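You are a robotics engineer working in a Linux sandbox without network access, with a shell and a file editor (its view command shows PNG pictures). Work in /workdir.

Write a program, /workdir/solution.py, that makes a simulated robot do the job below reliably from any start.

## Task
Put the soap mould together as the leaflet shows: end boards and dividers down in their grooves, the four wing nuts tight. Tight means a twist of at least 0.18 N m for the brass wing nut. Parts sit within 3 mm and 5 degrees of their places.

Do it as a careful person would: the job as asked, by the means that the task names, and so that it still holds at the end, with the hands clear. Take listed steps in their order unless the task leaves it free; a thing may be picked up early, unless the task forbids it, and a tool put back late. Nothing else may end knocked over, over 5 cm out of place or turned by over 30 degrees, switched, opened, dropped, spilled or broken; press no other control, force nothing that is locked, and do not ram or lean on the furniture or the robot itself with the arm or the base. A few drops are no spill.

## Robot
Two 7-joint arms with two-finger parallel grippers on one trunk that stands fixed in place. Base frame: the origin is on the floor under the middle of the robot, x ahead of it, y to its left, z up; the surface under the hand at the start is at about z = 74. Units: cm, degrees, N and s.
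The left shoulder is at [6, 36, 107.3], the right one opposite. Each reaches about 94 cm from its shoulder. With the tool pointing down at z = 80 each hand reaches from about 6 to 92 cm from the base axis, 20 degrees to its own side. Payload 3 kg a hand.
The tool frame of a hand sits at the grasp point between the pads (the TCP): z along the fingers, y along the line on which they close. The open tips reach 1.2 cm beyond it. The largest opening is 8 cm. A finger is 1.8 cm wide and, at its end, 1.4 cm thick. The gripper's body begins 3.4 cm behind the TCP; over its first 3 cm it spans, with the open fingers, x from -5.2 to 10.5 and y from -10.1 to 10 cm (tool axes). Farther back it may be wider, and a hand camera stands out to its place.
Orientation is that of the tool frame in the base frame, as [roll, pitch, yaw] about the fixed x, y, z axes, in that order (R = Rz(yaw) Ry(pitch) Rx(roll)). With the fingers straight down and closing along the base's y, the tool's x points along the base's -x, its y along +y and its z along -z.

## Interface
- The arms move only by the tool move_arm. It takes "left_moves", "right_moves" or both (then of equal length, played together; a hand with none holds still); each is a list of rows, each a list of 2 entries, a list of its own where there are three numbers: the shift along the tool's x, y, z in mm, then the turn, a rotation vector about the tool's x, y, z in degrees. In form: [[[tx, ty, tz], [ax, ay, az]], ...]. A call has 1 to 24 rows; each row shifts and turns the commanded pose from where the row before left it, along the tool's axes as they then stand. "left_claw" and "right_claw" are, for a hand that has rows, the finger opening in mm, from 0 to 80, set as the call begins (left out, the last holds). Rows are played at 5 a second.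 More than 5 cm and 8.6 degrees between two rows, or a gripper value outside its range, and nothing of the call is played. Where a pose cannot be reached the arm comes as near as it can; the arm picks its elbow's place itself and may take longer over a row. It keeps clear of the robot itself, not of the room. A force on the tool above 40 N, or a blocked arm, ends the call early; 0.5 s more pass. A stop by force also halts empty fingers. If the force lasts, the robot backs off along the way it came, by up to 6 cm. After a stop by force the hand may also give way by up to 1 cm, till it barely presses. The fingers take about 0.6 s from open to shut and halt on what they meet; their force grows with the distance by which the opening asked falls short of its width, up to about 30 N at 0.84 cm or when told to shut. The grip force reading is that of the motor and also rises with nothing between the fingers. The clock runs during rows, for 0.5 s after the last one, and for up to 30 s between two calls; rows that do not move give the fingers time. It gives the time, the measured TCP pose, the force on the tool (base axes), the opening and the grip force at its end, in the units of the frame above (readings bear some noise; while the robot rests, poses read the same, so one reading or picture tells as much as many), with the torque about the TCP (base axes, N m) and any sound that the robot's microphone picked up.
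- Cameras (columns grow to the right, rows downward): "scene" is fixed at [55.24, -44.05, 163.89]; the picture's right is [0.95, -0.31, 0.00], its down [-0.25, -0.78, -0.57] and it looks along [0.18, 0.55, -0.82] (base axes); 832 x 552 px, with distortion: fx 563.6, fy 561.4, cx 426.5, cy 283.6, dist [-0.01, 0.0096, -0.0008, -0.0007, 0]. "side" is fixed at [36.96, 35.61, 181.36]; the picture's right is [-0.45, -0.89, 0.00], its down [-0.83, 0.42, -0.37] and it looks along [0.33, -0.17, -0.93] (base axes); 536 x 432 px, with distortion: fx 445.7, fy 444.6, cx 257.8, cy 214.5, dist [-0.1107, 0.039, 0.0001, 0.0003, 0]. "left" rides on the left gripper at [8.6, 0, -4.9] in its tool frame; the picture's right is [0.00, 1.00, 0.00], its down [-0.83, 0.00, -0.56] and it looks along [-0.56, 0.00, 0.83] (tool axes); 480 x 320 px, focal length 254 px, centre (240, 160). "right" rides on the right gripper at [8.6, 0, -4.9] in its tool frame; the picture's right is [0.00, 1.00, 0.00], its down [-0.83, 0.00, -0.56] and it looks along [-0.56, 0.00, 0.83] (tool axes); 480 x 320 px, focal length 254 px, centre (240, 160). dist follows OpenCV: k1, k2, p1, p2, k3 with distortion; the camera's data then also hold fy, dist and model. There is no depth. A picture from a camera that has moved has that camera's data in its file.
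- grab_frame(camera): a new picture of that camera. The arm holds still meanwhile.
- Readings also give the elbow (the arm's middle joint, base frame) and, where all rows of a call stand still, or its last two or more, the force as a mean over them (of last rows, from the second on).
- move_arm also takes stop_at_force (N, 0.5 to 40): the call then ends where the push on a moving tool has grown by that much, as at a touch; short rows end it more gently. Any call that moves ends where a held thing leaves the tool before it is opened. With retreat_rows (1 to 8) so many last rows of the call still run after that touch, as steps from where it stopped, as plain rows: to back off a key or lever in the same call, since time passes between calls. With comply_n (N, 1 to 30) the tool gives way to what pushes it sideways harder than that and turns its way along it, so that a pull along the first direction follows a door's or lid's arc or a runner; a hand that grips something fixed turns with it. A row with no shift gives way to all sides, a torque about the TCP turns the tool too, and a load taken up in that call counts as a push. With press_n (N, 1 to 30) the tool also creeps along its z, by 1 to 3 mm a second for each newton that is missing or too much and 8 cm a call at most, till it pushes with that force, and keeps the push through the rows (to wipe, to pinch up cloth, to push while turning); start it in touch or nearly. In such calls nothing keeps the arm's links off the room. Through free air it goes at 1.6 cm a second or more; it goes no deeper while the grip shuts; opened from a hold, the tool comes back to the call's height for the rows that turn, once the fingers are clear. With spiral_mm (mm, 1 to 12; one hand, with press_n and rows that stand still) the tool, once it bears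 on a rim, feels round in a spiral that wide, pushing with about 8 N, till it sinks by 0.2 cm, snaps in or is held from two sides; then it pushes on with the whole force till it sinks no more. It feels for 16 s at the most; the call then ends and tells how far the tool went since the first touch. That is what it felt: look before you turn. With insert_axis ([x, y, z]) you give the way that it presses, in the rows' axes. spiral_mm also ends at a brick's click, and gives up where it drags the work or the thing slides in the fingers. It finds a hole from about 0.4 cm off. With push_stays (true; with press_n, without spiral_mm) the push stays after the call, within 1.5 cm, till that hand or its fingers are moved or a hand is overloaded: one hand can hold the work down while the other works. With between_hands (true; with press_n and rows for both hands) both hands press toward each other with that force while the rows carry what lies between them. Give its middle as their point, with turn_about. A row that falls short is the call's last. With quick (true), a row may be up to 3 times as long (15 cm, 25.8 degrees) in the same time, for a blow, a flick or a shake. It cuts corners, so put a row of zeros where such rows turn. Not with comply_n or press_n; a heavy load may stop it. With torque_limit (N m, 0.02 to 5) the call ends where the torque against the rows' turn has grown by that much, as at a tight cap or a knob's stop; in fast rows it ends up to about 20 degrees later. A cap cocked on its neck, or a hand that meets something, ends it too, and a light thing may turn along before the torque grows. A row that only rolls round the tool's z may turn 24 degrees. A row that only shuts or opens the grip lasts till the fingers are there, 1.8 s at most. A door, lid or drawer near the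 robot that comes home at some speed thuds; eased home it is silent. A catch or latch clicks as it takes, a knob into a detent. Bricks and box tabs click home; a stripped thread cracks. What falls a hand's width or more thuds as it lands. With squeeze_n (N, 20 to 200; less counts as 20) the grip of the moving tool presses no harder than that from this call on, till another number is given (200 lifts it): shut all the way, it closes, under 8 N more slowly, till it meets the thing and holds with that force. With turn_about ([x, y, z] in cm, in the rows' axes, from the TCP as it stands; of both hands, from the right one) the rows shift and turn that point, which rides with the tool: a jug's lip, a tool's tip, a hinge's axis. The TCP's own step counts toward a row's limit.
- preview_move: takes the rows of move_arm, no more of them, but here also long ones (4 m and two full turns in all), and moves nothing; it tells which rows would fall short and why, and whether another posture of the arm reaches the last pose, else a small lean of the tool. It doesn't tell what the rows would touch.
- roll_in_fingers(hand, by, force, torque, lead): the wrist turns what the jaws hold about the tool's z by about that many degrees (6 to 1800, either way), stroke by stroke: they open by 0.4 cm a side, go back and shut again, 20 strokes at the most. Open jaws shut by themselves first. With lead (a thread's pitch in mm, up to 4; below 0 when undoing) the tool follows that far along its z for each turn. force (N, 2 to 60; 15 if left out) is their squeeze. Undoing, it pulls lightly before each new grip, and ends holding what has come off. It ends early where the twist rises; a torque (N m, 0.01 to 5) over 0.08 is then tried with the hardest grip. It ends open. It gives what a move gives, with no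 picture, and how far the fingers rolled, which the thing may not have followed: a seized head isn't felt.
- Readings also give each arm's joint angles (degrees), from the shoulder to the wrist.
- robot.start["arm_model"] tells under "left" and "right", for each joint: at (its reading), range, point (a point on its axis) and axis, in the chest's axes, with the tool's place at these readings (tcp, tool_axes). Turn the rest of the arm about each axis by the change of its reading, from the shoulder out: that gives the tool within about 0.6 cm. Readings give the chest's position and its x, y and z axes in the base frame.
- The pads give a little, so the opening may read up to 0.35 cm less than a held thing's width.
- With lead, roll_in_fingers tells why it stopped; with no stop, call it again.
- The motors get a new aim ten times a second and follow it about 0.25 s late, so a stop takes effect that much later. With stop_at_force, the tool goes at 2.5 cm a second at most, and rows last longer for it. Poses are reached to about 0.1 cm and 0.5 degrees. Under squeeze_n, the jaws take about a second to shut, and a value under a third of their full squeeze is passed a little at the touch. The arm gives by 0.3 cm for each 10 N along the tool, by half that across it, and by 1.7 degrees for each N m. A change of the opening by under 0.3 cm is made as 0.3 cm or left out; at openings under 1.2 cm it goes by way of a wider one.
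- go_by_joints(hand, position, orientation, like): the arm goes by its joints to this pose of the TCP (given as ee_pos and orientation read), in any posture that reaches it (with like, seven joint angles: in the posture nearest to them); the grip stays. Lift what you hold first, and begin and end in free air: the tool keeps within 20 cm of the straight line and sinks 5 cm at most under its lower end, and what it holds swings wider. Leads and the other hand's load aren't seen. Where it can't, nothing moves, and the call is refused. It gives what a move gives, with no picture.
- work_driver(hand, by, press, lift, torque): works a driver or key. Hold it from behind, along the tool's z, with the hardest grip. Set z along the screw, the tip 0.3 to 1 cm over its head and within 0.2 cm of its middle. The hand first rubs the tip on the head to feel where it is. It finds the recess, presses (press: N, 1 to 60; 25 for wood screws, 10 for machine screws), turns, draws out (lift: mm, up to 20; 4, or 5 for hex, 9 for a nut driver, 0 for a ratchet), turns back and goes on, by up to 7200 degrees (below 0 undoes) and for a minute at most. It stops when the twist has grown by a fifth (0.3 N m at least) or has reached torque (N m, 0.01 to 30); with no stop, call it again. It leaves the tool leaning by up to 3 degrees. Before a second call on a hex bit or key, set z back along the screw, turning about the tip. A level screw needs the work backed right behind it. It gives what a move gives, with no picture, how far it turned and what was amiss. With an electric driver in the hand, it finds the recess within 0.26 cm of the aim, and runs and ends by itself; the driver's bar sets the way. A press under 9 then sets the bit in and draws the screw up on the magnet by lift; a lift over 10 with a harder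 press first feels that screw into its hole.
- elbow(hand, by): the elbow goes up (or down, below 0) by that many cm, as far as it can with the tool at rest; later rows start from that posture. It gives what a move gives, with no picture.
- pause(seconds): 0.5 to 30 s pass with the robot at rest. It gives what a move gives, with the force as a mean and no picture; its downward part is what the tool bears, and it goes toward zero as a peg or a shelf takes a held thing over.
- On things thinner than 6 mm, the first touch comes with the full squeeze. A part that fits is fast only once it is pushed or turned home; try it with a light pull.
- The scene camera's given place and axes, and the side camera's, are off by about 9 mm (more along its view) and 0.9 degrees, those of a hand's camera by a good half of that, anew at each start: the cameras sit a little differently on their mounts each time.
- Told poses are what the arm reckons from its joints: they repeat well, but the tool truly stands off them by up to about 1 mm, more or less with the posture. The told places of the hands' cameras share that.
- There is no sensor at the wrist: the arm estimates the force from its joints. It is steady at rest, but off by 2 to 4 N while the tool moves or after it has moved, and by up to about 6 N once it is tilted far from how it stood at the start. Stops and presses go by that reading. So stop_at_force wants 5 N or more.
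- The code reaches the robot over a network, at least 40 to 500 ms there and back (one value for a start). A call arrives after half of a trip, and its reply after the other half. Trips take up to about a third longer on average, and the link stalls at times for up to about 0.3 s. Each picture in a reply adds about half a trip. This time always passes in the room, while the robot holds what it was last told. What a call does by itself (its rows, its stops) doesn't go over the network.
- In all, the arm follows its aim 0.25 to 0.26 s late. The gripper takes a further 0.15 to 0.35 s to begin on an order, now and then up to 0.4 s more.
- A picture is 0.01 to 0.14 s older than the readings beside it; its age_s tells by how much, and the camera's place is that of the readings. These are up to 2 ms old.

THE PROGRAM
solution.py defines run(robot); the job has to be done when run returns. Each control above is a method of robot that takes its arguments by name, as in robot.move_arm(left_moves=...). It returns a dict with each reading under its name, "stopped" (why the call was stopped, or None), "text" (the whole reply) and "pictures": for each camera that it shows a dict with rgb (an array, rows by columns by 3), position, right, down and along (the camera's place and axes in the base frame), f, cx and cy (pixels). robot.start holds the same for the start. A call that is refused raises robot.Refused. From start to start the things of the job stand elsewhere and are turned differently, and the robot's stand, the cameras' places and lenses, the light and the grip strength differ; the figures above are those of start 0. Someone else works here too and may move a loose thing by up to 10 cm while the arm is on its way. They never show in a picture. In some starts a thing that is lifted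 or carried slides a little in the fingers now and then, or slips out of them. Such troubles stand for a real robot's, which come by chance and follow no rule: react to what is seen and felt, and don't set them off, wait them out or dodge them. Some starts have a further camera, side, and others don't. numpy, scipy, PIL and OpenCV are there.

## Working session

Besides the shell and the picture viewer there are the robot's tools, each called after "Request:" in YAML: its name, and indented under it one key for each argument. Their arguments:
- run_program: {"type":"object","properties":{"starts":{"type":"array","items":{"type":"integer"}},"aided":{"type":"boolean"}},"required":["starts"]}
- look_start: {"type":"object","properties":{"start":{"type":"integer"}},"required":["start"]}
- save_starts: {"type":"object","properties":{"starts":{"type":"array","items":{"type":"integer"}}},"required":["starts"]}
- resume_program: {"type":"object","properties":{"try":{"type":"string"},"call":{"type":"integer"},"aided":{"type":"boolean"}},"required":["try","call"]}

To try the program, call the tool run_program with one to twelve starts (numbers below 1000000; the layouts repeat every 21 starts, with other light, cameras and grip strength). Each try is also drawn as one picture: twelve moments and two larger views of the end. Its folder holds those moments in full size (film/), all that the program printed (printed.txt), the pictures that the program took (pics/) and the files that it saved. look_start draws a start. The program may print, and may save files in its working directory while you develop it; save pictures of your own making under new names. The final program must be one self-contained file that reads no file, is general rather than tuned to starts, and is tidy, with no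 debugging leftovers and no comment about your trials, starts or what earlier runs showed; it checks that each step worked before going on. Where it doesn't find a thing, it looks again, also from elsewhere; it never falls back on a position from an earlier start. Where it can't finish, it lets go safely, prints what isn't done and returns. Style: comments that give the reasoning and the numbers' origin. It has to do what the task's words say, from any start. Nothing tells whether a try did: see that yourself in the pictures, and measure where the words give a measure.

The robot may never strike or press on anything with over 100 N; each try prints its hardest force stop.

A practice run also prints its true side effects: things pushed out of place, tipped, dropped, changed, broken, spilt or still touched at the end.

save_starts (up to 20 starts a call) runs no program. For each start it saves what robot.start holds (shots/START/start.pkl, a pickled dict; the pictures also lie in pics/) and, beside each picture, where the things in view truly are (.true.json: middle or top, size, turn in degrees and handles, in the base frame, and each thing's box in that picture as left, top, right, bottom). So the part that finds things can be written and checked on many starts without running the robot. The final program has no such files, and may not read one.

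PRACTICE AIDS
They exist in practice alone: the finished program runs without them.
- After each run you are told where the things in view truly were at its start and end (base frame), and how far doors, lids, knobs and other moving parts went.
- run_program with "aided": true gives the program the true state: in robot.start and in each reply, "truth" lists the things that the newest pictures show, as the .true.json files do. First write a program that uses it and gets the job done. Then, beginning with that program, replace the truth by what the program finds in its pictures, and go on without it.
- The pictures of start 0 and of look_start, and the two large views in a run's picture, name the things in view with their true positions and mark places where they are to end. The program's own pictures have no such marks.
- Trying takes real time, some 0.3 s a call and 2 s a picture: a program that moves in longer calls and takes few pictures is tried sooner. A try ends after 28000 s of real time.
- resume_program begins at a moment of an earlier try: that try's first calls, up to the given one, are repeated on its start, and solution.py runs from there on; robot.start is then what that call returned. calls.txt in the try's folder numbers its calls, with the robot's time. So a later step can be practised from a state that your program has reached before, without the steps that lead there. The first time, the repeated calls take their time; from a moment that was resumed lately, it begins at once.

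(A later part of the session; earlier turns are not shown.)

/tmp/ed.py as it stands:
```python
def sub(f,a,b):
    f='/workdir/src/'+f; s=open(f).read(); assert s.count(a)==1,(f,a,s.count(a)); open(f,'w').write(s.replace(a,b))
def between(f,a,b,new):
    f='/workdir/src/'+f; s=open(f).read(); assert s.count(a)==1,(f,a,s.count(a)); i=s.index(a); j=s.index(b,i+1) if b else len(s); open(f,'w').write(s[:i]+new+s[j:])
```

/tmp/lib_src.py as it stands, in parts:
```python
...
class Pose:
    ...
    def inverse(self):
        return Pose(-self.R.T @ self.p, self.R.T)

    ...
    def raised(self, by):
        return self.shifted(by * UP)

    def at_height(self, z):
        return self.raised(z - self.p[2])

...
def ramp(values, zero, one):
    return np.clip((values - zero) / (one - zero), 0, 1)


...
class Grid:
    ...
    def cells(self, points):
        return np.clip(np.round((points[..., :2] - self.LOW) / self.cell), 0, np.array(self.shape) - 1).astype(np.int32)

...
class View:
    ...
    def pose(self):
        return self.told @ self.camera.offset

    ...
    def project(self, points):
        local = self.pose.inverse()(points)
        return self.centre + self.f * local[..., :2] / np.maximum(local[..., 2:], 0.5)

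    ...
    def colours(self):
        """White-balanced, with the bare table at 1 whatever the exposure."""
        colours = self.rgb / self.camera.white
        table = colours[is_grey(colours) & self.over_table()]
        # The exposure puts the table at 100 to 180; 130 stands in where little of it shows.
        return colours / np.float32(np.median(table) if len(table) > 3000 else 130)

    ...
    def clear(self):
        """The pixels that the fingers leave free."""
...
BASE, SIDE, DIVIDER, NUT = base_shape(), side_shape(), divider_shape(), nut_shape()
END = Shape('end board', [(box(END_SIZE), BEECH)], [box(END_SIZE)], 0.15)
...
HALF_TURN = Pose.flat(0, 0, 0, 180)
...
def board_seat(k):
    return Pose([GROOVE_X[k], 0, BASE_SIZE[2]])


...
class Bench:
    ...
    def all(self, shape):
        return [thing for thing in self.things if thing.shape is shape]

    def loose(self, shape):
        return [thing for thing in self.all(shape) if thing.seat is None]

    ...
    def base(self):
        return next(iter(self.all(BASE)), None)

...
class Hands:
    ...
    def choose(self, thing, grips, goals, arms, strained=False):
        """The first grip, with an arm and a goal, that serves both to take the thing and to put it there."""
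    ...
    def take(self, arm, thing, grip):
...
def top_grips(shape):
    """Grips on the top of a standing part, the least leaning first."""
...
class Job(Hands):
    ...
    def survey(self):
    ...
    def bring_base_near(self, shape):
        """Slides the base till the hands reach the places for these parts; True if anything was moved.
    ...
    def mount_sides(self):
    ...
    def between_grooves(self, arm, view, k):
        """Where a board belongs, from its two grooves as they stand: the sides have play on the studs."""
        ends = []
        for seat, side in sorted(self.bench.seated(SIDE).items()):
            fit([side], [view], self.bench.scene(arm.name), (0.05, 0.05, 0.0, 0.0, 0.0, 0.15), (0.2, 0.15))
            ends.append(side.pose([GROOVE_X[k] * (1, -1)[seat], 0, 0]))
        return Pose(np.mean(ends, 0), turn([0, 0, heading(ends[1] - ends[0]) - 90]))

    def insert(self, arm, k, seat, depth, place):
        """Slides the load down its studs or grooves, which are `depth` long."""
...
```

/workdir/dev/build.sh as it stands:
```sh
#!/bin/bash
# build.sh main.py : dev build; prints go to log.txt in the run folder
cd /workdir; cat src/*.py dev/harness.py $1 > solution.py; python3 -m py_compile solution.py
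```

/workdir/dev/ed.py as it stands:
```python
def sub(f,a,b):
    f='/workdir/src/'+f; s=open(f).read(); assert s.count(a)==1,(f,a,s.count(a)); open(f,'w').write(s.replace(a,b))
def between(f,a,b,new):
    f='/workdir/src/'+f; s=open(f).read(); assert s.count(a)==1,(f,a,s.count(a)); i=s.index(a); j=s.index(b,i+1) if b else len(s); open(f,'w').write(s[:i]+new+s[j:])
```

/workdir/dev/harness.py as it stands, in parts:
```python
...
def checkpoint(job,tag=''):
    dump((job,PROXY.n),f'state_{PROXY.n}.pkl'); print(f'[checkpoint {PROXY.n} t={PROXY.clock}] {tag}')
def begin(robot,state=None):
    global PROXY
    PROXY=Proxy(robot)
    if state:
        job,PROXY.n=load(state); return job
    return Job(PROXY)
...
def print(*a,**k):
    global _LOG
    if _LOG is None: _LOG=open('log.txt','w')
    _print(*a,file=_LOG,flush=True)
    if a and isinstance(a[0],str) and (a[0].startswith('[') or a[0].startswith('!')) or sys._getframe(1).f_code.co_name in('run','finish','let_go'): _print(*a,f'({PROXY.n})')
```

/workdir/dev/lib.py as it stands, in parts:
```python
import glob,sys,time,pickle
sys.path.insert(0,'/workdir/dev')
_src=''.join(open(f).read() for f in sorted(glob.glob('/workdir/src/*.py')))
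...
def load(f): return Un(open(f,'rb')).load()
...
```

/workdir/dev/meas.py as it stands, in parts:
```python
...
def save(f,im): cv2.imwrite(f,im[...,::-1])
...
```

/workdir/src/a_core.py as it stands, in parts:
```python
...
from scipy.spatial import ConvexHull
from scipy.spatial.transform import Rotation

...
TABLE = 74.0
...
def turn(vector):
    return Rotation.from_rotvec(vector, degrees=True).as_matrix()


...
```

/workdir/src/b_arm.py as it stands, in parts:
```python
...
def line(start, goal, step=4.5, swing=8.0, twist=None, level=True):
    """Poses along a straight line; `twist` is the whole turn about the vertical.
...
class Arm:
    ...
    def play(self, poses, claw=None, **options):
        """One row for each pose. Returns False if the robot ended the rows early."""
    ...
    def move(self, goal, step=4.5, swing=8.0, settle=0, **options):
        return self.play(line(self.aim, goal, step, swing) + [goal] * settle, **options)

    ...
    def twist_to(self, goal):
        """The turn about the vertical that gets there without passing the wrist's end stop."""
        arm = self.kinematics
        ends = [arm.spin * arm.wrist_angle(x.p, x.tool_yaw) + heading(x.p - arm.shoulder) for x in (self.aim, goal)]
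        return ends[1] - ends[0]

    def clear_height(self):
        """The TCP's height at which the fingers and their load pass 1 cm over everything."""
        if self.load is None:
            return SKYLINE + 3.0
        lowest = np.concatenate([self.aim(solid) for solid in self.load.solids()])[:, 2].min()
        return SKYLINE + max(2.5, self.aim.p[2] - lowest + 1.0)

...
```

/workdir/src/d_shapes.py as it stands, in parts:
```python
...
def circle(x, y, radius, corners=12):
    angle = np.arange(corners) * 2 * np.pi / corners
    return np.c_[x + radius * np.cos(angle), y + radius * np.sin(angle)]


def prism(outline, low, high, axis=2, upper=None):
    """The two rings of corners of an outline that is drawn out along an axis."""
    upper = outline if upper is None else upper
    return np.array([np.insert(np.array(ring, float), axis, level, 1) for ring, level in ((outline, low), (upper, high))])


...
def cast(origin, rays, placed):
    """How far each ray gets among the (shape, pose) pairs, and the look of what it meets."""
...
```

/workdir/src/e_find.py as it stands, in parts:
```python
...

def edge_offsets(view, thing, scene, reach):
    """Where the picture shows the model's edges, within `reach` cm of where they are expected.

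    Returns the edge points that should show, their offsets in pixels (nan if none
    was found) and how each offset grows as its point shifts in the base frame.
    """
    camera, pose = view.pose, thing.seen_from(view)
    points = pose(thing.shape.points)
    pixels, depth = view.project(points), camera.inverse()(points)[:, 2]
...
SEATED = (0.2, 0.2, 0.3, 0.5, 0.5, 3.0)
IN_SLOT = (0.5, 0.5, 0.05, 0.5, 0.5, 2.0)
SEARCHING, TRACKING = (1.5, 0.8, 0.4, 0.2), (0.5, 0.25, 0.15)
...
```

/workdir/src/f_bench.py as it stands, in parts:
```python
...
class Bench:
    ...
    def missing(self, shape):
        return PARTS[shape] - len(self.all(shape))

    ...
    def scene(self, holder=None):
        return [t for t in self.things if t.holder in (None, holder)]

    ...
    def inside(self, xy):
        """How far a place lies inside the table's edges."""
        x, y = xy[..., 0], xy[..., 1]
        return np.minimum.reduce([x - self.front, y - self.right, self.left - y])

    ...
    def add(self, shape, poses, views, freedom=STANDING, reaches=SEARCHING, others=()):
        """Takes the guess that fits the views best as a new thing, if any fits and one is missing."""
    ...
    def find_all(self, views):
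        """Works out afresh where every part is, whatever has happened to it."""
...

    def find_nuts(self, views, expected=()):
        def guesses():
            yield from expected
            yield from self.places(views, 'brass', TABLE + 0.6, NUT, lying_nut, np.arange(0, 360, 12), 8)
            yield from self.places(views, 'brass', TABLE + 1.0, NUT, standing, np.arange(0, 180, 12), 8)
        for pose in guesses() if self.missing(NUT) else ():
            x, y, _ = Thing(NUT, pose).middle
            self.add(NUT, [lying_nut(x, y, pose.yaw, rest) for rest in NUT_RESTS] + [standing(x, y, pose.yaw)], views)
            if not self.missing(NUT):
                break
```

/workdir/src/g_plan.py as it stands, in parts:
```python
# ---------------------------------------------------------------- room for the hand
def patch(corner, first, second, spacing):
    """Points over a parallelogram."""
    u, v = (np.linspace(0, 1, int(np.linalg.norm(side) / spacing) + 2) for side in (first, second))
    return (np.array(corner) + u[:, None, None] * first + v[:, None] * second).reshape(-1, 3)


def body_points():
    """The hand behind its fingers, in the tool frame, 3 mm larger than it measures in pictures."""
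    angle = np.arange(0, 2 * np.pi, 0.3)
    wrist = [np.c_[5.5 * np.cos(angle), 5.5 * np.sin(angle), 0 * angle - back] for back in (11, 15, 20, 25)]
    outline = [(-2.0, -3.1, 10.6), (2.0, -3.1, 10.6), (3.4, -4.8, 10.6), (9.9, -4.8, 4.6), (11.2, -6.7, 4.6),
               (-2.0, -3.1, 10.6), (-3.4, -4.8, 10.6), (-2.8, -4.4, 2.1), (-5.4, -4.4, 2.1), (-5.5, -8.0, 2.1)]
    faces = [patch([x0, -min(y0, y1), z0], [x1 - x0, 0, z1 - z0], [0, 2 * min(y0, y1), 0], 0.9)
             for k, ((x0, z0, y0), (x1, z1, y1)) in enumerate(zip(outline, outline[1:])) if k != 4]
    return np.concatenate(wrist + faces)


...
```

Request:
run_program:
  starts: [34]

```text
start 34: the program ran to its end; ended at 1598 s after 899 calls; force stops 0; side effects: none; picture: runs/036_start34/film.png
truly, at the start (base frame, cm): mould base middle [73.0, -4.9, 77.8], turned 174.0 degrees; mould side middle [74.0, 34.5, 76.6], turned 0.0 degrees; mould side middle [70.0, 43.5, 76.6], turned 180.0 degrees; end board middle [81.6, -19.7, 77.4], turned -96.0 degrees; mould divider middle [81.2, -23.7, 78.3], turned -96.0 degrees; mould divider middle [80.7, -27.7, 78.3], turned -96.0 degrees; mould divider middle [80.3, -31.6, 78.3], turned -96.0 degrees; mould divider middle [79.8, -35.6, 78.3], turned -96.0 degrees; end board middle [79.4, -39.6, 77.4], turned -96.0 degrees; brass wing nut middle [64.2, 20.9, 74.6], turned 153.0 degrees; brass wing nut middle [79.4, 28.8, 74.6], turned 155.0 degrees; brass wing nut middle [89.4, 7.3, 74.6], turned -116.0 degrees; brass wing nut middle [69.6, 10.0, 74.6], turned 134.0 degrees; slotted block middle [80.5, -29.6, 75.2], turned -96.0 degrees
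truly, at the end (base frame, cm): mould base middle [61.4, 3.1, 77.8], turned 89.0 degrees; mould side middle [66.1, 3.0, 78.4], turned 89.0 degrees; mould side middle [56.7, 3.1, 78.4], turned -91.0 degrees; end board middle [61.5, 13.3, 78.4], turned -90.0 degrees; mould divider middle [61.5, 9.1, 79.3], turned -91.0 degrees; mould divider middle [61.5, 5.1, 79.3], turned -91.0 degrees; mould divider middle [61.3, 1.1, 79.3], turned -90.0 degrees; mould divider middle [61.3, -2.9, 79.3], turned -91.0 degrees; end board middle [61.3, -7.2, 78.4], turned -91.0 degrees; brass wing nut middle [56.9, 15.9, 82.0], turned 71.0 degrees; brass wing nut middle [65.9, -9.8, 82.0], turned 44.0 degrees; brass wing nut middle [56.5, -9.7, 82.0], turned -124.0 degrees; brass wing nut middle [66.3, 15.8, 82.0], turned -102.0 degrees; slotted block middle [80.5, -29.6, 75.2], turned -96.0 degrees
Looking again: the left arm did not get to [70.2 32.4 77.3]: stopped in row 5 (left hand): the held thing left the tool; the commanded pose is now the measured one. (430)
Looking again: the fingers missed the wing nut. (498)
Looking again: the wing nut is not where it was. (544)
Looking again: the fingers missed the wing nut. (681)
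The mould is together. (899)
```

```bash
cd /workdir && dev/lg 036_start34 490 498 190 | tail -9; dev/lg 036_start34 541 544 190 | tail -4; dev/lg 036_start34 674 681 190 | tail -8; grep "^survey" runs/036_start34/log.txt | grep -o "^[^\[]*took\|('wing nut', None[^)]*)" | tr '\n' ' '; grep -h "twist.*False\|sank\|sunk" runs/036_start34/log.txt runs/033_start2[47]/log.txt | sed 's/  */ /g; s/\(\.[0-9][0-9]\)[0-9]*/\1/g; s/False//' | tr '\n' ' '
```

```text
490 t827.2 l park<use n27 p[61.99 56.01 100.05] e[-0.01 0.01 0.05] F[-0.2 -2.3 -1.4] Tz0.03 o4.78
492 t833.6 l t<close_on n26 p[62.4 31.91 85.82] e[0.03 -0.04 0.02] F[-0.7 1.9 1.] Tz0.14 o4.78
494 t836.3 l t<close_on n3 p[62.39 31.95 81.62] e[0.02 0. 0.] F[-1. -0.7 1.3] Tz-0.02 o4.78
 fit wing nut share 0.91 [60.68 32.03 74.71] r[83.31 63.85 73.1] d[-0.3 0.07 -0.05] [0. -0. -2.59]
496 t837.2 l m<close_on n1 p[62.1 31.9 79.64] e[0.03 -0.06 0.07] F[-1.6 0. 2.3] Tz0.11 o4.78
497 t839.5 l m<lower n9 p[62.07 31.97 75.6] e[0. 0.01 0.03] F[-1.1 0.1 2.5] Tz0.21 o4.78
498 t841.9 l grip<close_on n6 p[62.13 31.96 75.84] e[0.06 0. 0.27] F[-2.7 0.1 7.1] Tz0.01 o1.58
Looking again: the fingers missed the wing nut.
== let_go 498 t=841.9 []
543 t916.8 l t<close_on n12 p[62.38 32.63 81.91] e[-0.01 0.09 0.04] F[-1.8 -1.2 0.6] Tz0.1 o4.78
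 fit wing nut share 0.00 [62.39 32.53 74.08] r[0. 0. -78.18] d[0. 0. 0.] [0. 0. 0.]
Looking again: the wing nut is not where it was.
== let_go 544 t=916.8 []
675 t1190.7 l t<close_on n17 p[89.51 7.33 85.78] e[-0. 0.04 -0.02] F[-0.7 -0.6 -2.2] Tz0.28 o4.6
677 t1192.9 l t<close_on n3 p[89.55 7.24 81.62] e[0.04 -0.05 0.01] F[0. -1.1 -1.4] Tz0.38 o4.6
 fit wing nut share 1.00 [90.25 6.82 75.14] r[58.79 36.44 56.11] d[-0.02 -0.08 -0.02] [-0. -0. 0.53]
679 t1193.8 l m<close_on n1 p[89.55 7.22 79.67] e[0.06 0.01 0.08] F[-0.9 -0.6 -2.3] Tz0.24 o4.6
680 t1196.3 l m<lower n10 p[89.5 7.19 75.62] e[0.01 -0.02 0.03] F[0. -0.9 -0.1] Tz0.31 o4.6
681 t1198.5 l grip<close_on n6 p[89.52 7.2 75.62] e[0.03 -0.01 0.03] F[-0.5 0.6 0.2] Tz0.24 o0.0
Looking again: the fingers missed the wing nut.
== let_go 681 t=1198.5 []
survey 43 took ('wing nut', None, [89.4, 7.3, 74.7]) ('wing nut', None, [64.2, 21.0, 74.6]) ('wing nut', None, [69.7, 10.1, 74.7]) ('wing nut', None, [79.5, 28.8, 74.6]) survey 474 took ('wing nut', None, [76.9, 25.8, 74.7]) ('wing nut', None, [89.5, 7.3, 74.7]) survey 542 took ('wing nut', None, [89.4, 7.3, 74.7]) ('wing nut', None, [62.4, 32.5, 75.1]) survey 586 took ('wing nut', None, [89.4, 7.3, 74.7]) ('wing nut', None, [55.3, 35.3, 75.1]) survey 725 took ('wing nut', None, [87.3, 9.8, 74.7]) survey 898 took  sunk [0.96 0.81]  sunk [0.9 0.88]  sunk [0.92 0.92]  sunk [0.96 0.97]  sunk [0.87 0.87]  sunk [0.93 0.93]  sunk [0.89 0.89]  sunk [0.89 0.89]  sank 0.13  twist 0.55   sank 0.14  twist 0.6   sank 0.16  twist 0.80   sank 0.14  twist 0.68   sunk [0.91 1.01]  sunk [0.86 0.76]  sunk [0.91 0.91]  sunk [0.88 0.88]  sunk [0.9 0.91]  sunk [0.88 0.88]  sunk [0.82 0.82]  sunk [0.92 0.92]  sank 0.09  twist 0.52   twist 0.52   sank 0.11  twist 0.65   sank 0.10  twist 0.0   twist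 0.82   sank 0.08  twist 0.56   twist 0.48   twist 0.86   twist 0.32   twist 0.79   twist 0.48   twist 1.04   twist 0.75   twist 0.65   sunk [0.86 0.86]  sunk [0.98 0.89]  sunk [0.95 0.95]  sunk [0.84 0.84]  sunk [0.89 0.89]  sunk [0.86 0.86]  sunk [0.83 0.83]  sunk [0.93 0.93]  sank 0.10  twist 0.48   sank 0.20  twist 0.57   sank 0.30  twist 0.66   sank 0.22  twist 0.47  
```

```bash
cd /workdir
cat > dev/x7.py <<'E'
def run(robot):
    job=begin(robot); rng=np.random.default_rng(int(abs(robot.start['left_ee_pos'][0])*1000))
    try:
        job.survey(); job.mount_sides(); job.bring_base_near(END); b=job.bench
        boards=b.loose(END)+b.loose(DIVIDER); rng.shuffle(boards); ks={END:[0,5],DIVIDER:[1,2,3,4]}
        for n,board in enumerate(boards[:4]):
            k=ks[board.shape].pop(rng.integers(len(ks[board.shape])))
            plan=job.choose(board,top_grips(board.shape),[b.base.pose@board_seat(k)@w for w in (Pose(),HALF_TURN)],job.arms[::-1])
            if not plan: continue
            arm,grip,goal=plan; job.take(arm,board,grip)
            if n==0:
                seat=b.base.pose.inverse()@goal; job.insert(arm,k,seat,5.2,lambda v:job.between_grooves(arm,v,k)@Pose(R=seat.R)); continue
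            top=arm.aim.at_height(arm.clear_height()); end=(goal@grip.pose).at_height(top.p[2]+.5)
            path=line(arm.aim,top,2.5); nl=len(path); path+=line(top,end,twist=arm.twist_to(end))
            cut=[rng.integers(2,nl+1),rng.integers(nl,len(path)-2),len(path)-rng.integers(0,3)][3-n]
            arm.play(path[:cut]); at=arm.pose.p; arm.play(path[cut:cut+3]+[(path[cut:cut+3] or path)[-1]]*2,claw=1.6)
            print('! drop',board.shape.name,cut,nl,len(path),at)
            arm.load=arm.hold=board.holder=None; b.things.remove(board); arm.move(arm.aim.raised(8))
        job.survey(); checkpoint(job)
    except Exception: print(traceback.format_exc()[-500:])
E
dev/build.sh dev/x7.py
```

```text
(no output)
```

Request:
run_program:
  starts: [1,4,14,19]

```text
start 1: the program ran to its end; ended at 287 s after 170 calls; force stops 0; side effects: none; picture: runs/037_start1/film.png
truly, at the start (base frame, cm): mould base middle [62.2, 2.6, 77.8], turned 96.0 degrees; mould side middle [73.0, 27.6, 76.6], turned -4.0 degrees; mould side middle [80.7, 41.4, 76.6], turned -3.0 degrees; end board middle [85.0, -20.3, 77.4], turned -105.0 degrees; mould divider middle [84.0, -24.2, 78.3], turned -105.0 degrees; mould divider middle [83.0, -28.1, 78.3], turned -105.0 degrees; mould divider middle [81.9, -31.9, 78.3], turned -105.0 degrees; mould divider middle [80.9, -35.8, 78.3], turned -105.0 degrees; end board middle [79.9, -39.7, 77.4], turned -105.0 degrees; brass wing nut middle [77.1, 5.7, 74.6], turned -179.0 degrees; brass wing nut middle [71.7, 48.2, 74.6], turned -135.0 degrees; brass wing nut middle [76.8, 33.9, 74.6], turned 170.0 degrees; brass wing nut middle [78.8, -4.2, 74.6], turned -51.0 degrees; slotted block middle [82.4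, -30.0, 75.2], turned -105.0 degrees
truly, at the end (base frame, cm): mould base middle [62.2, 2.6, 77.8], turned 96.0 degrees; mould side middle [57.4, 2.2, 78.4], turned -85.0 degrees; mould side middle [66.8, 3.1, 78.4], turned 96.0 degrees; end board middle [85.0, -20.3, 77.4], turned -105.0 degrees; mould divider middle [62.0, -1.5, 80.8], turned -59.0 degrees; mould divider middle [83.0, -28.1, 78.3], turned -105.0 degrees; mould divider middle [62.4, 0.7, 79.3], turned -84.0 degrees; mould divider middle [58.0, -24.6, 74.2], turned -13.0 degrees; end board middle [80.1, -39.7, 77.4], turned -105.0 degrees; brass wing nut middle [77.1, 5.7, 74.6], turned -179.0 degrees; brass wing nut middle [71.7, 48.2, 74.6], turned -135.0 degrees; brass wing nut middle [76.8, 33.9, 74.6], turned 170.0 degrees; brass wing nut middle [78.8, -4.2, 74.6], turned -51.0 degrees; slotted block middle [82.4, -30.0, 75.2], turned -105.0 degrees; leaflet middle [104.0, 8.3, 87.3], turned -83.0 degrees
! drop divider 10 4 11 [65.68 -6.19 90.62] (113)
! drop divider 5 4 15 [ 79.1  -31.68  90.17] (122)
! drop end board 3 4 13 [ 79.79 -39.46  86.51] (131)
[checkpoint 170 t=286.9]  (170)

start 4: the program ran to its end; ended at 180 s after 132 calls; force stops 0; side effects: none; picture: runs/037_start4/film.png
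truly, at the start (base frame, cm): mould base middle [75.2, 5.7, 77.8], turned 15.0 degrees; mould side middle [70.1, 41.2, 76.6], turned 2.0 degrees; mould side middle [72.4, 46.7, 76.6], turned -2.0 degrees; end board middle [78.9, -10.4, 77.4], turned -115.0 degrees; mould divider middle [77.2, -14.0, 78.3], turned -115.0 degrees; mould divider middle [75.5, -17.7, 78.3], turned -115.0 degrees; mould divider middle [73.8, -21.3, 78.3], turned -115.0 degrees; mould divider middle [72.1, -24.9, 78.3], turned -115.0 degrees; end board middle [70.5, -28.6, 77.4], turned -115.0 degrees; brass wing nut middle [86.0, 31.4, 74.6], turned 131.0 degrees; brass wing nut middle [68.5, 55.2, 74.6], turned -14.0 degrees; brass wing nut middle [64.0, 28.2, 74.6], turned -29.0 degrees; brass wing nut middle [75.2, 22.8, 74.6], turned 120.0 degrees; slotted block middle [74.7, -19.5, 75.2], turned -115.0 degrees
truly, at the end (base frame, cm): mould base middle [62.3, 4.8, 77.8], turned 87.0 degrees; mould side middle [57.5, 5.0, 78.4], turned -93.0 degrees; mould side middle [66.9, 4.5, 78.4], turned 87.0 degrees; end board middle [61.7, -5.5, 78.4], turned -93.0 degrees; mould divider middle [77.2, -14.0, 78.3], turned -115.0 degrees; mould divider middle [75.5, -17.7, 78.3], turned -115.0 degrees; mould divider middle [73.6, -21.0, 78.3], turned -115.0 degrees; mould divider middle [72.1, -24.9, 78.3], turned -115.0 degrees; end board middle [70.5, -28.6, 77.4], turned -115.0 degrees; brass wing nut middle [86.0, 31.4, 74.6], turned 131.0 degrees; brass wing nut middle [68.5, 55.2, 74.6], turned -14.0 degrees; brass wing nut middle [64.0, 28.2, 74.6], turned -29.0 degrees; brass wing nut middle [75.2, 22.8, 74.6], turned 120.0 degrees; slotted block middle [74.7, -19.5, 75.2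], turned -115.0 degrees
lf.name + '_moves': rows}, **options))
              ~~~~~~~~~~~~~~~~~~~^^^^^^^^^^^^^^^^^^^^^^^^^^^^^^^^^^^^^^^^^^^
  File "solution.py", line 1960, in g
    s.n+=1; out=f(**kw); s.clock=out.get('clock',s.clock); s.last=out
                ~^^^^^^
           ~~~~~~~~~~~~^^
Refused: row 1 steps farther than a row can; nothing moved
 (132)

start 14: the program ran to its end; ended at 299 s after 203 calls; force stops 0; side effects: none; picture: runs/037_start14/film.png
truly, at the start (base frame, cm): mould base middle [76.7, 3.2, 77.8], turned -179.0 degrees; mould side middle [91.3, 43.3, 76.6], turned 21.0 degrees; mould side middle [64.3, 42.7, 76.6], turned 92.0 degrees; end board middle [77.7, -15.5, 77.4], turned -73.0 degrees; mould divider middle [78.9, -19.3, 78.3], turned -73.0 degrees; mould divider middle [80.1, -23.1, 78.3], turned -73.0 degrees; mould divider middle [81.3, -26.9, 78.3], turned -73.0 degrees; mould divider middle [82.5, -30.7, 78.3], turned -73.0 degrees; end board middle [83.7, -34.6, 77.4], turned -73.0 degrees; brass wing nut middle [79.6, 19.9, 74.6], turned 179.0 degrees; brass wing nut middle [66.0, 25.3, 74.6], turned 174.0 degrees; brass wing nut middle [89.9, 31.6, 74.6], turned 3.0 degrees; brass wing nut middle [84.6, 27.2, 74.6], turned 91.0 degrees
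truly, at the end (base frame, cm): mould base middle [62.1, 3.7, 77.8], turned -94.0 degrees; mould side middle [66.8, 3.3, 78.4], turned 86.0 degrees; mould side middle [57.4, 4.0, 78.4], turned -94.0 degrees; end board middle [67.8, 4.4, 83.6], turned -87.0 degrees; mould divider middle [78.9, -19.3, 78.3], turned -73.0 degrees; mould divider middle [61.9, 1.6, 79.3], turned -94.0 degrees; mould divider middle [81.4, -26.9, 78.3], turned -73.0 degrees; mould divider middle [82.5, -30.7, 78.3], turned -73.0 degrees; end board middle [61.7, -7.6, 81.4], turned -106.0 degrees; brass wing nut middle [79.6, 19.9, 74.6], turned 179.0 degrees; brass wing nut middle [66.0, 25.3, 74.6], turned 174.0 degrees; brass wing nut middle [89.9, 31.6, 74.6], turned 3.0 degrees; brass wing nut middle [84.6, 27.2, 74.6], turned 91.0 degrees; slotted block middle [80.7, -25.0, 75.2], turned -73.0 degrees
! drop end board 11 4 12 [ 64.06 -10.14  89.12] (145)
! drop end board 8 4 12 [70.28 -0.77 88.95] (154)
! drop divider 2 4 14 [ 81.22 -26.9   85.64] (163)
[checkpoint 203 t=299.3]  (203)

start 19: the program ran to its end; ended at 192 s after 122 calls; force stops 0; side effects: none; picture: runs/037_start19/film.png
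truly, at the start (base frame, cm): mould base middle [63.1, 6.2, 77.8], turned -80.0 degrees; mould side middle [85.3, 62.9, 76.6], turned 11.0 degrees; mould side middle [68.1, 54.2, 76.6], turned 3.0 degrees; end board middle [80.9, -11.2, 77.4], turned -91.0 degrees; mould divider middle [80.8, -15.2, 78.3], turned -91.0 degrees; mould divider middle [80.7, -19.2, 78.3], turned -91.0 degrees; mould divider middle [80.6, -23.2, 78.3], turned -91.0 degrees; mould divider middle [80.5, -27.2, 78.3], turned -91.0 degrees; end board middle [80.4, -31.2, 77.4], turned -91.0 degrees; brass wing nut middle [70.8, 46.8, 74.6], turned -76.0 degrees; brass wing nut middle [89.9, 51.3, 74.6], turned -135.0 degrees; brass wing nut middle [83.6, 2.6, 74.6], turned 14.0 degrees; brass wing nut middle [80.5, 19.8, 74.6], turned -178.0 degrees; slotted block middle [80.7, -21.2, 75.2], turned -91.0 degrees
truly, at the end (base frame, cm): mould base middle [63.1, 6.3, 77.8], turned -80.0 degrees; mould side middle [67.7, 7.1, 78.4], turned 100.0 degrees; mould side middle [58.4, 5.4, 78.4], turned -80.0 degrees; end board middle [65.0, -3.8, 78.4], turned -80.0 degrees; mould divider middle [80.9, -15.0, 78.3], turned -91.0 degrees; mould divider middle [80.7, -19.2, 78.3], turned -91.0 degrees; mould divider middle [80.6, -23.2, 78.3], turned -91.0 degrees; mould divider middle [80.5, -27.2, 78.3], turned -91.0 degrees; end board middle [80.4, -31.2, 77.4], turned -91.0 degrees; brass wing nut middle [70.8, 46.8, 74.6], turned -76.0 degrees; brass wing nut middle [89.9, 51.3, 74.6], turned -135.0 degrees; brass wing nut middle [83.6, 2.6, 74.6], turned 14.0 degrees; brass wing nut middle [80.5, 19.8, 74.6], turned -178.0 degrees; slotted block middle [80.7, -21.2, 75.2], turned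 -91.0 degrees; class kit middle [114.0, -39.0, 80.0], turned -86.0 degrees; leaflet middle [105.1, 19.0, 87.3], turned -78.0 degrees
lf.name + '_moves': rows}, **options))
              ~~~~~~~~~~~~~~~~~~~^^^^^^^^^^^^^^^^^^^^^^^^^^^^^^^^^^^^^^^^^^^
  File "solution.py", line 1960, in g
    s.n+=1; out=f(**kw); s.clock=out.get('clock',s.clock); s.last=out
                ~^^^^^^
           ~~~~~~~~~~~~^^
Refused: row 1 steps farther than a row can; nothing moved
 (122)
```

```bash
cd /workdir && grep -h STOP runs/037_start4/log.txt runs/037_start19/log.txt | cut -c1-150; dev/py <<'E'
ims=[]
for f,pts in (('037_start1/survey_170',[(62,-1.5,80.8),(58,-24.6,74.2)]),('037_start14/survey_203',[(67.8,4.4,83.6),(61.7,-7.6,81.4)])):
    views,b=load(f'/workdir/runs/{f}.pkl')
    for p in pts:
        row=[]
        for v in sorted(views,key=lambda v:np.linalg.norm(v.pose.p-p)):
            u=v.project(np.array(p,float)); d=v.pose.inverse()(np.array(p,float))[2]
            if d>5 and (u>30).all() and (u<v.size-30).all():
                r=int(8*v.f/d); row.append(cv2.resize(cv2.getRectSubPix(v.rgb,(2*r,2*r),tuple(map(float,u))),(180,180),interpolation=cv2.INTER_CUBIC))
        print(len(row)); row+=[np.zeros((180,180,3),np.uint8)]*6; ims.append(np.hstack(row[:6]))
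Image.fromarray(np.vstack(ims)).save('/tmp/s.png')
E
```

```text
131 t179.5 r run<<module> n9 p[ 73.79 -21.25  89.81] e[  9.72 -20.08  -0.85] F[0.2 1.1 1. ] Tz-0.03 o0.0 q[2,37,12,92,-9,53,-138] STOP stopped in row 
121 t191.8 r run<<module> n8 p[ 80.71 -15.3   88.23] e[ 11.56 -13.13  -2.4 ] F[ 0.3 -0.7 -1. ] Tz-0.04 o0.0 q[6,57,16,60,-14,65,-157] STOP stopped in 
5
7
6
6
```

View /tmp/s.png

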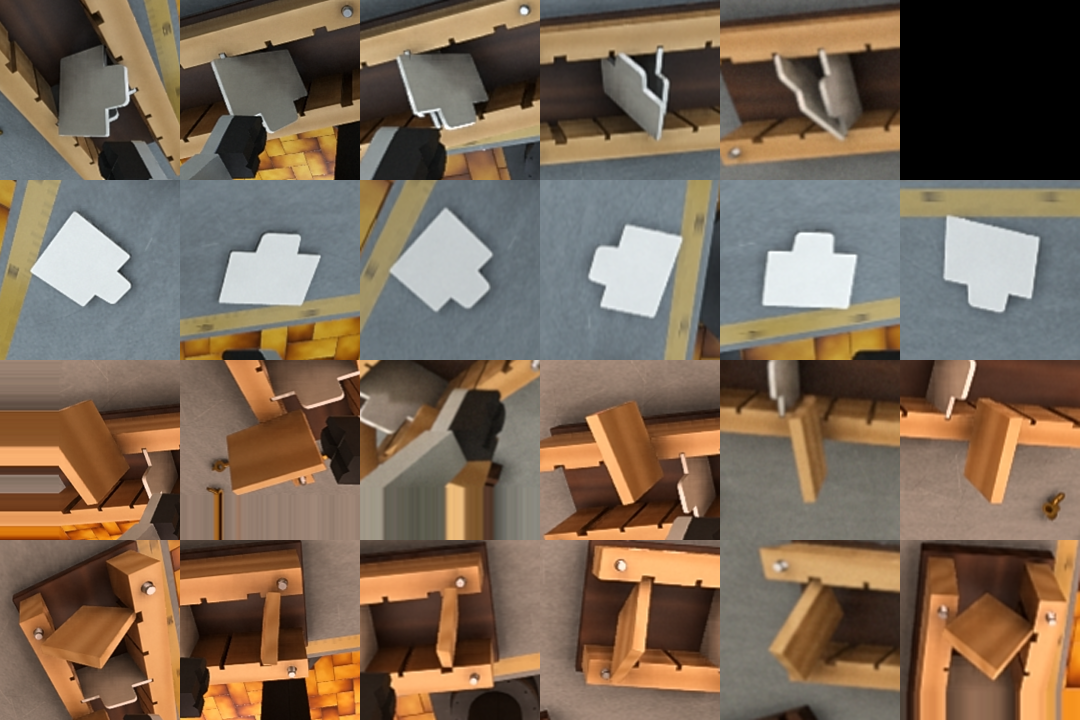

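```bash
cd /workdir
python3 - <<'E'
import sys; sys.path.insert(0,'/workdir/dev')
from ed import *
sub('e_find.py','''def edge_offsets(view, thing, scene, reach):''','''def resembles(colours, shape):
    """How well colours go with a board at all, and whether they are too light for anything but a divider."""
    red, green, blue = np.moveaxis(colours, -1, 0)
    light, yellow = colours.mean(-1), (green - blue) / (red + 0.1)
    if shape is END:
        return np.array([ramp(yellow, 0.14, 0.19) * ramp(yellow, 0.42, 0.36) * ramp(light, 0.25, 0.35)] * 2)
    grey = ramp((red - blue) / (red + blue + 0.01), 0.22, 0.16) * ramp(light, 0.25, 0.4)
    return np.array([grey, grey * ramp(light, 1.25, 1.45)])


def unexplained(views, shape, scene, points, known_ground):
    """For each of a 3D array of places, the views that show a board's colour there where the
    scene has none, less twice those that show another colour."""
    total, flat = 0, points.reshape(len(points), -1, 3)
    for view in views:
        camera = view.pose
        rays = view.rays(np.stack(np.meshgrid(*map(np.arange, view.size)), -1)[::2, ::2]) @ camera.R.T
        depth, look = cast(camera.p, rays.reshape(-1, 3), [(thing.shape, thing.pose) for thing in scene])
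        depth, look = depth.reshape(rays.shape[:2]), np.nan_to_num(look[:, :3], nan=1.9).reshape(rays.shape)
        seen = resembles(cv2.GaussianBlur(view.colours, (0, 0), 0.8)[::2, ::2], shape)
        new = (seen * (1 - resembles(look, shape))).max(0) * known_ground(camera.p + rays * depth[..., None])
        image = np.dstack([(new - 2 * (1 - seen[0])) * view.clear[::2, ::2], depth]).astype(np.float32)
        votes, met = np.moveaxis(cv2.remap(image, np.float32(view.project(flat) / 2), None, cv2.INTER_LINEAR), -1, 0)
        ahead = (flat - camera.p) @ camera.R[:, 2]
        total = total + votes * (ahead > 3) * (ahead < met + 0.3)
    return total.reshape(points.shape[:-1])


def plate_poses(shape, votes, corner, cell, count=8):
    """The poses at which a board gathers most votes, by letting random guesses breed."""
    rng, middle = np.random.default_rng(0), (shape.low + shape.high) / 2
    points = patch(shape.low * [0, 1, 1] - [0, 0.6, 0.6], [0, shape.high[1] * 2 + 1.2, 0], [0, 0, shape.high[2] + 1.2], 0.9)
    inner = np.any([(points @ planes[:, :3].T + planes[:, 3] < 0).all(1) for planes in shape.planes], 0)
    around = np.clip(votes, 0, None)

    def score(p, R):
        index = np.moveaxis((p[:, None] + (points - middle) @ R.transpose(0, 2, 1) - corner) / cell, -1, 0)
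        return (ndimage.map_coordinates(votes, index[..., inner], order=1, cval=-4).mean(1)
                - 0.3 * ndimage.map_coordinates(around, index[..., ~inner], order=1).mean(1))
    weight = around.ravel() ** 3 + 1e-9
    p = corner + cell * np.transpose(np.unravel_index(rng.choice(votes.size, 20000, p=weight / weight.sum()), votes.shape))
    R = Rotation.random(len(p), random_state=0).as_matrix()
    best = np.argsort(-score(p, R))[:150]
    p, R = p[best], R[best]
    for size in np.geomspace(1.0, 0.1, 24):
        steps = size * rng.normal(size=(len(p), 30, 6)) * (np.arange(30) > 0)[:, None]
        p = (p[:, None] + 0.7 * steps[..., :3]).reshape(-1, 3)
        R = turn(14 * steps[..., 3:].reshape(-1, 3)) @ np.repeat(R, 30, 0)
        scores = score(p, R).reshape(-1, 30)
        best = scores.argmax(1) + 30 * np.arange(len(scores))
        p, R = p[best], R[best]
    poses, taken = [], []
    for k in np.argsort(-scores.max(1)):
        pose = Pose(p[k] - R[k] @ middle, R[k])
        outline = pose(np.concatenate(shape.corners))
        if len(poses) < count and scores[k].max() > 0.15 and all(cdist(outline, other).min(1).max() > 1.2 for other in taken):
            poses.append(pose)
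            taken.append(outline)
    return poses


def edge_offsets(view, thing, scene, reach):''')
sub('a_core.py','from scipy.spatial.transform','from scipy.spatial.distance import cdist\nfrom scipy.spatial.transform')
sub('e_find.py','''IN_SLOT = (''','''ANYHOW = (1.0, 1.0, 1.0, 15.0, 15.0, 15.0)
IN_SLOT = (''')
# patch moves to the geometry section
between('g_plan.py','def patch(corner','def body_points','')
sub('d_shapes.py','def prism(outline','''def patch(corner, first, second, spacing):
    """Points over a parallelogram."""
    u, v = (np.linspace(0, 1, int(np.linalg.norm(side) / spacing) + 2) for side in (first, second))
    return (np.array(corner) + u[:, None, None] * first + v[:, None] * second).reshape(-1, 3)


def prism(outline''')
sub('f_bench.py','''    def find_nuts(self, views, expected=()):''','''    def find_fallen(self, views, shape):
        """A board that lies or leans anyhow, on the table or on the other things."""
        def known_ground(points):
            return (self.inside(points) > 0) & (self.backdrop[tuple(np.moveaxis(self.fine.cells(points), -1, 0))] < TABLE + 0.1)
        grid = self.coarse
        points = np.stack([grid.points(TABLE + 0.2 + grid.cell * k) for k in range(-1, 32)], 2)
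        votes = unexplained(views, shape, self.scene(), points, known_ground)
        votes[~known_ground(points) | (points[..., 2] < TABLE)] = -2
        poses = plate_poses(shape, votes, points[0, 0, 0], grid.cell)
        return poses and self.add(shape, poses, views, ANYHOW)

    def find_nuts(self, views, expected=()):''')
E
cat > dev/t_fall.py <<'E'
from lib import *
ims=[]
for f in sys.argv[1:]:
    views,b=load(f'/workdir/runs/{f}.pkl'); _p=print
    print=lambda *a:None
    b.find_all(views); print=_p; print(f,[(t.shape.name[0],t.seat) for t in b.things if t.shape in(END,DIVIDER)])
    for shape in (DIVIDER,END):
        while b.missing(shape):
            t0=time.time(); t=b.find_fallen(views,shape); print('  t',round(time.time()-t0,1), t and (t.middle,t.pose.R[:,0],t.pose.R[:,2]))
            if not t: break
            row=[]; p=t.middle
            for v in sorted(views,key=lambda v:np.linalg.norm(v.pose.p-p)):
                u=v.project(p); d=v.pose.inverse()(p)[2]
                if d>5 and (u>30).all() and (u<v.size-30).all():
                    r=int(3*7*v.f/d); im=cv2.resize(v.rgb,None,fx=3,fy=3,interpolation=cv2.INTER_CUBIC)
                    for q in v.project(t.pose(t.shape.points)): cv2.circle(im,tuple(np.round(q*3+1).astype(int)),2,(0,255,0),-1)
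                    row.append(cv2.resize(cv2.getRectSubPix(im,(2*r,2*r),tuple(map(float,3*u))),(150,150),interpolation=cv2.INTER_AREA))
            row+=[np.zeros((150,150,3),np.uint8)]*5; ims.append(np.hstack(row[:5]))
if ims: Image.fromarray(np.vstack(ims)).save('/tmp/s.png')
E
cd dev && python3 t_fall.py 037_start1/survey_170 037_start14/survey_203
```

```text
  base [62.065  2.714 74.038] [0.83]
  add side [66.779  3.126 78.389] [0.94]
  add side [57.445  2.202 78.401] [0.9]
  add divider [62.862 -3.449 79.482] [0.11]
  add divider [62.398  0.738 79.336] [0.51]
  add divider [61.912  4.66  79.585] [0.04]
  add divider [61.573  8.62  79.313] [0.07]
  add end board [63.112 -7.628 78.483] [0.]
  add end board [61.138 12.729 78.479] [0.08]
  brass [np.float32(0.31872755), np.float32(0.2598416), np.float32(0.07873755), np.float32(0.29839522)]
  add wing nut [68.189 -9.742 82.188] [0.15 0.15 0.12 0.09 0.06 0.08 0.1  0.08 0.08 0.07 0.13 0.14]
  add wing nut [ 58.4   -10.472  82.419] [0.08 0.12 0.08 0.07 0.06 0.05 0.06 0.08 0.06 0.07 0.09 0.08]
  add wing nut [55.96  15.044 82.362] [0.13 0.07 0.08 0.1  0.13 0.1  0.1  0.08 0.11 0.13 0.15 0.11]
  add slotted block [ 82.527 -29.954  75.206] [0.97]
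  add end board [ 80.094 -39.657  77.399] [0.96]
  add divider [ 81.805 -36.221  78.311] [0.06]
  add divider [ 82.909 -32.609  78.3  ] [0.08]
  add divider [ 82.898 -27.969  78.309] [0.92]
  add divider [ 84.845 -23.89   78.311] [0.05]
  add end board [ 84.994 -20.267  77.429] [0.97]
  add wing nut [78.847 -4.157 74.67 ] [0.9  0.77 0.75 0.36]
  add wing nut [77.067  5.747 74.677] [0.94 0.74 0.71 0.44]
  add wing nut [71.76  48.19  74.562] [0.89 0.73 0.78 0.42]
  add wing nut [76.791 33.84  74.563] [0.94 0.76 0.73 0.44]
037_start1/survey_170 [('e', None), ('d', None), ('e', None)]
  add divider [ 57.976 -24.587  74.169] [0.35 0.13 0.   0.34 0.   0.29 0.98 0.25]
  t 4.9 (array([ 57.976, -24.587,  74.169]), array([ 0.002, -0.003,  1.   ]), array([ 0.976, -0.216, -0.003]))
  add divider [62.16   0.105 80.213] [0.35 0.14 0.   0.36 0.28 0.29 0.33 0.28]
  t 5.1 None
  base [62.063  3.688 73.984] [0.86]
  add side [66.738  3.343 78.378] [0.75]
  add side [57.382  3.997 78.394] [0.96]
  add divider [61.613 -2.116 79.259] [0.03]
  add divider [61.939  1.635 79.303] [0.82]
  add divider [62.163  5.825 79.282] [0.05]
  add divider [62.559  9.529 79.518] [0.04]
  add end board [61.306 -6.601 78.526] [0.18]
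  add end board [62.904 13.957 78.812] [0.13]
  brass [np.float32(0.40001377), np.float32(0.16402568), np.float32(0.22703475), np.float32(0.23877747)]
  add wing nut [65.89  -9.618 82.554] [0.14 0.14 0.12 0.12 0.1  0.08 0.07 0.06 0.09 0.07 0.11 0.13]
  add wing nut [67.899 16.156 82.169] [0.11 0.13 0.11 0.09 0.09 0.08 0.07 0.08 0.07 0.1  0.16 0.13]
  add wing nut [58.426 16.549 82.25 ] [0.11 0.15 0.13 0.11 0.08 0.07 0.04 0.04 0.07 0.06 0.06 0.09]
  add slotted block [ 80.706 -25.003  75.233] [0.96]
  add end board [ 83.421 -34.2    77.42 ] [0.09]
  add divider [ 82.443 -30.729  78.284] [0.94]
  add divider [ 81.361 -26.902  78.281] [0.9]
  add divider [ 79.838 -23.512  78.329] [0.04]
  add divider [ 78.814 -19.298  78.297] [0.88]
  add end board [ 77.52  -15.431  77.505] [0.08]
  add wing nut [65.915 25.33  74.617] [0.89 0.79 0.81 0.35]
  add wing nut [89.871 31.694 74.599] [0.9  0.74 0.7  0.45]
  add wing nut [79.563 19.888 74.604] [0.93 0.71 0.72 0.41]
  add wing nut [84.503 27.267 74.585] [0.98 0.72 0.71 0.56]
037_start14/survey_203 [('d', 2), ('d', None), ('d', None), ('d', None)]
  add end board [67.745  4.394 83.589] [0.66 0.66 0.35 0.85 0.19]
  t 3.5 (array([67.745,  4.394, 83.589]), array([ 0.049, -0.999,  0.002]), array([0.001, 0.002, 1.   ]))
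  add end board [61.595 -7.597 81.481] [0.66 0.66 0.33]
  t 3.2 (array([61.595, -7.597, 81.481]), array([-0.258, -0.966, -0.01 ]), array([ 0.753, -0.194, -0.629]))
```

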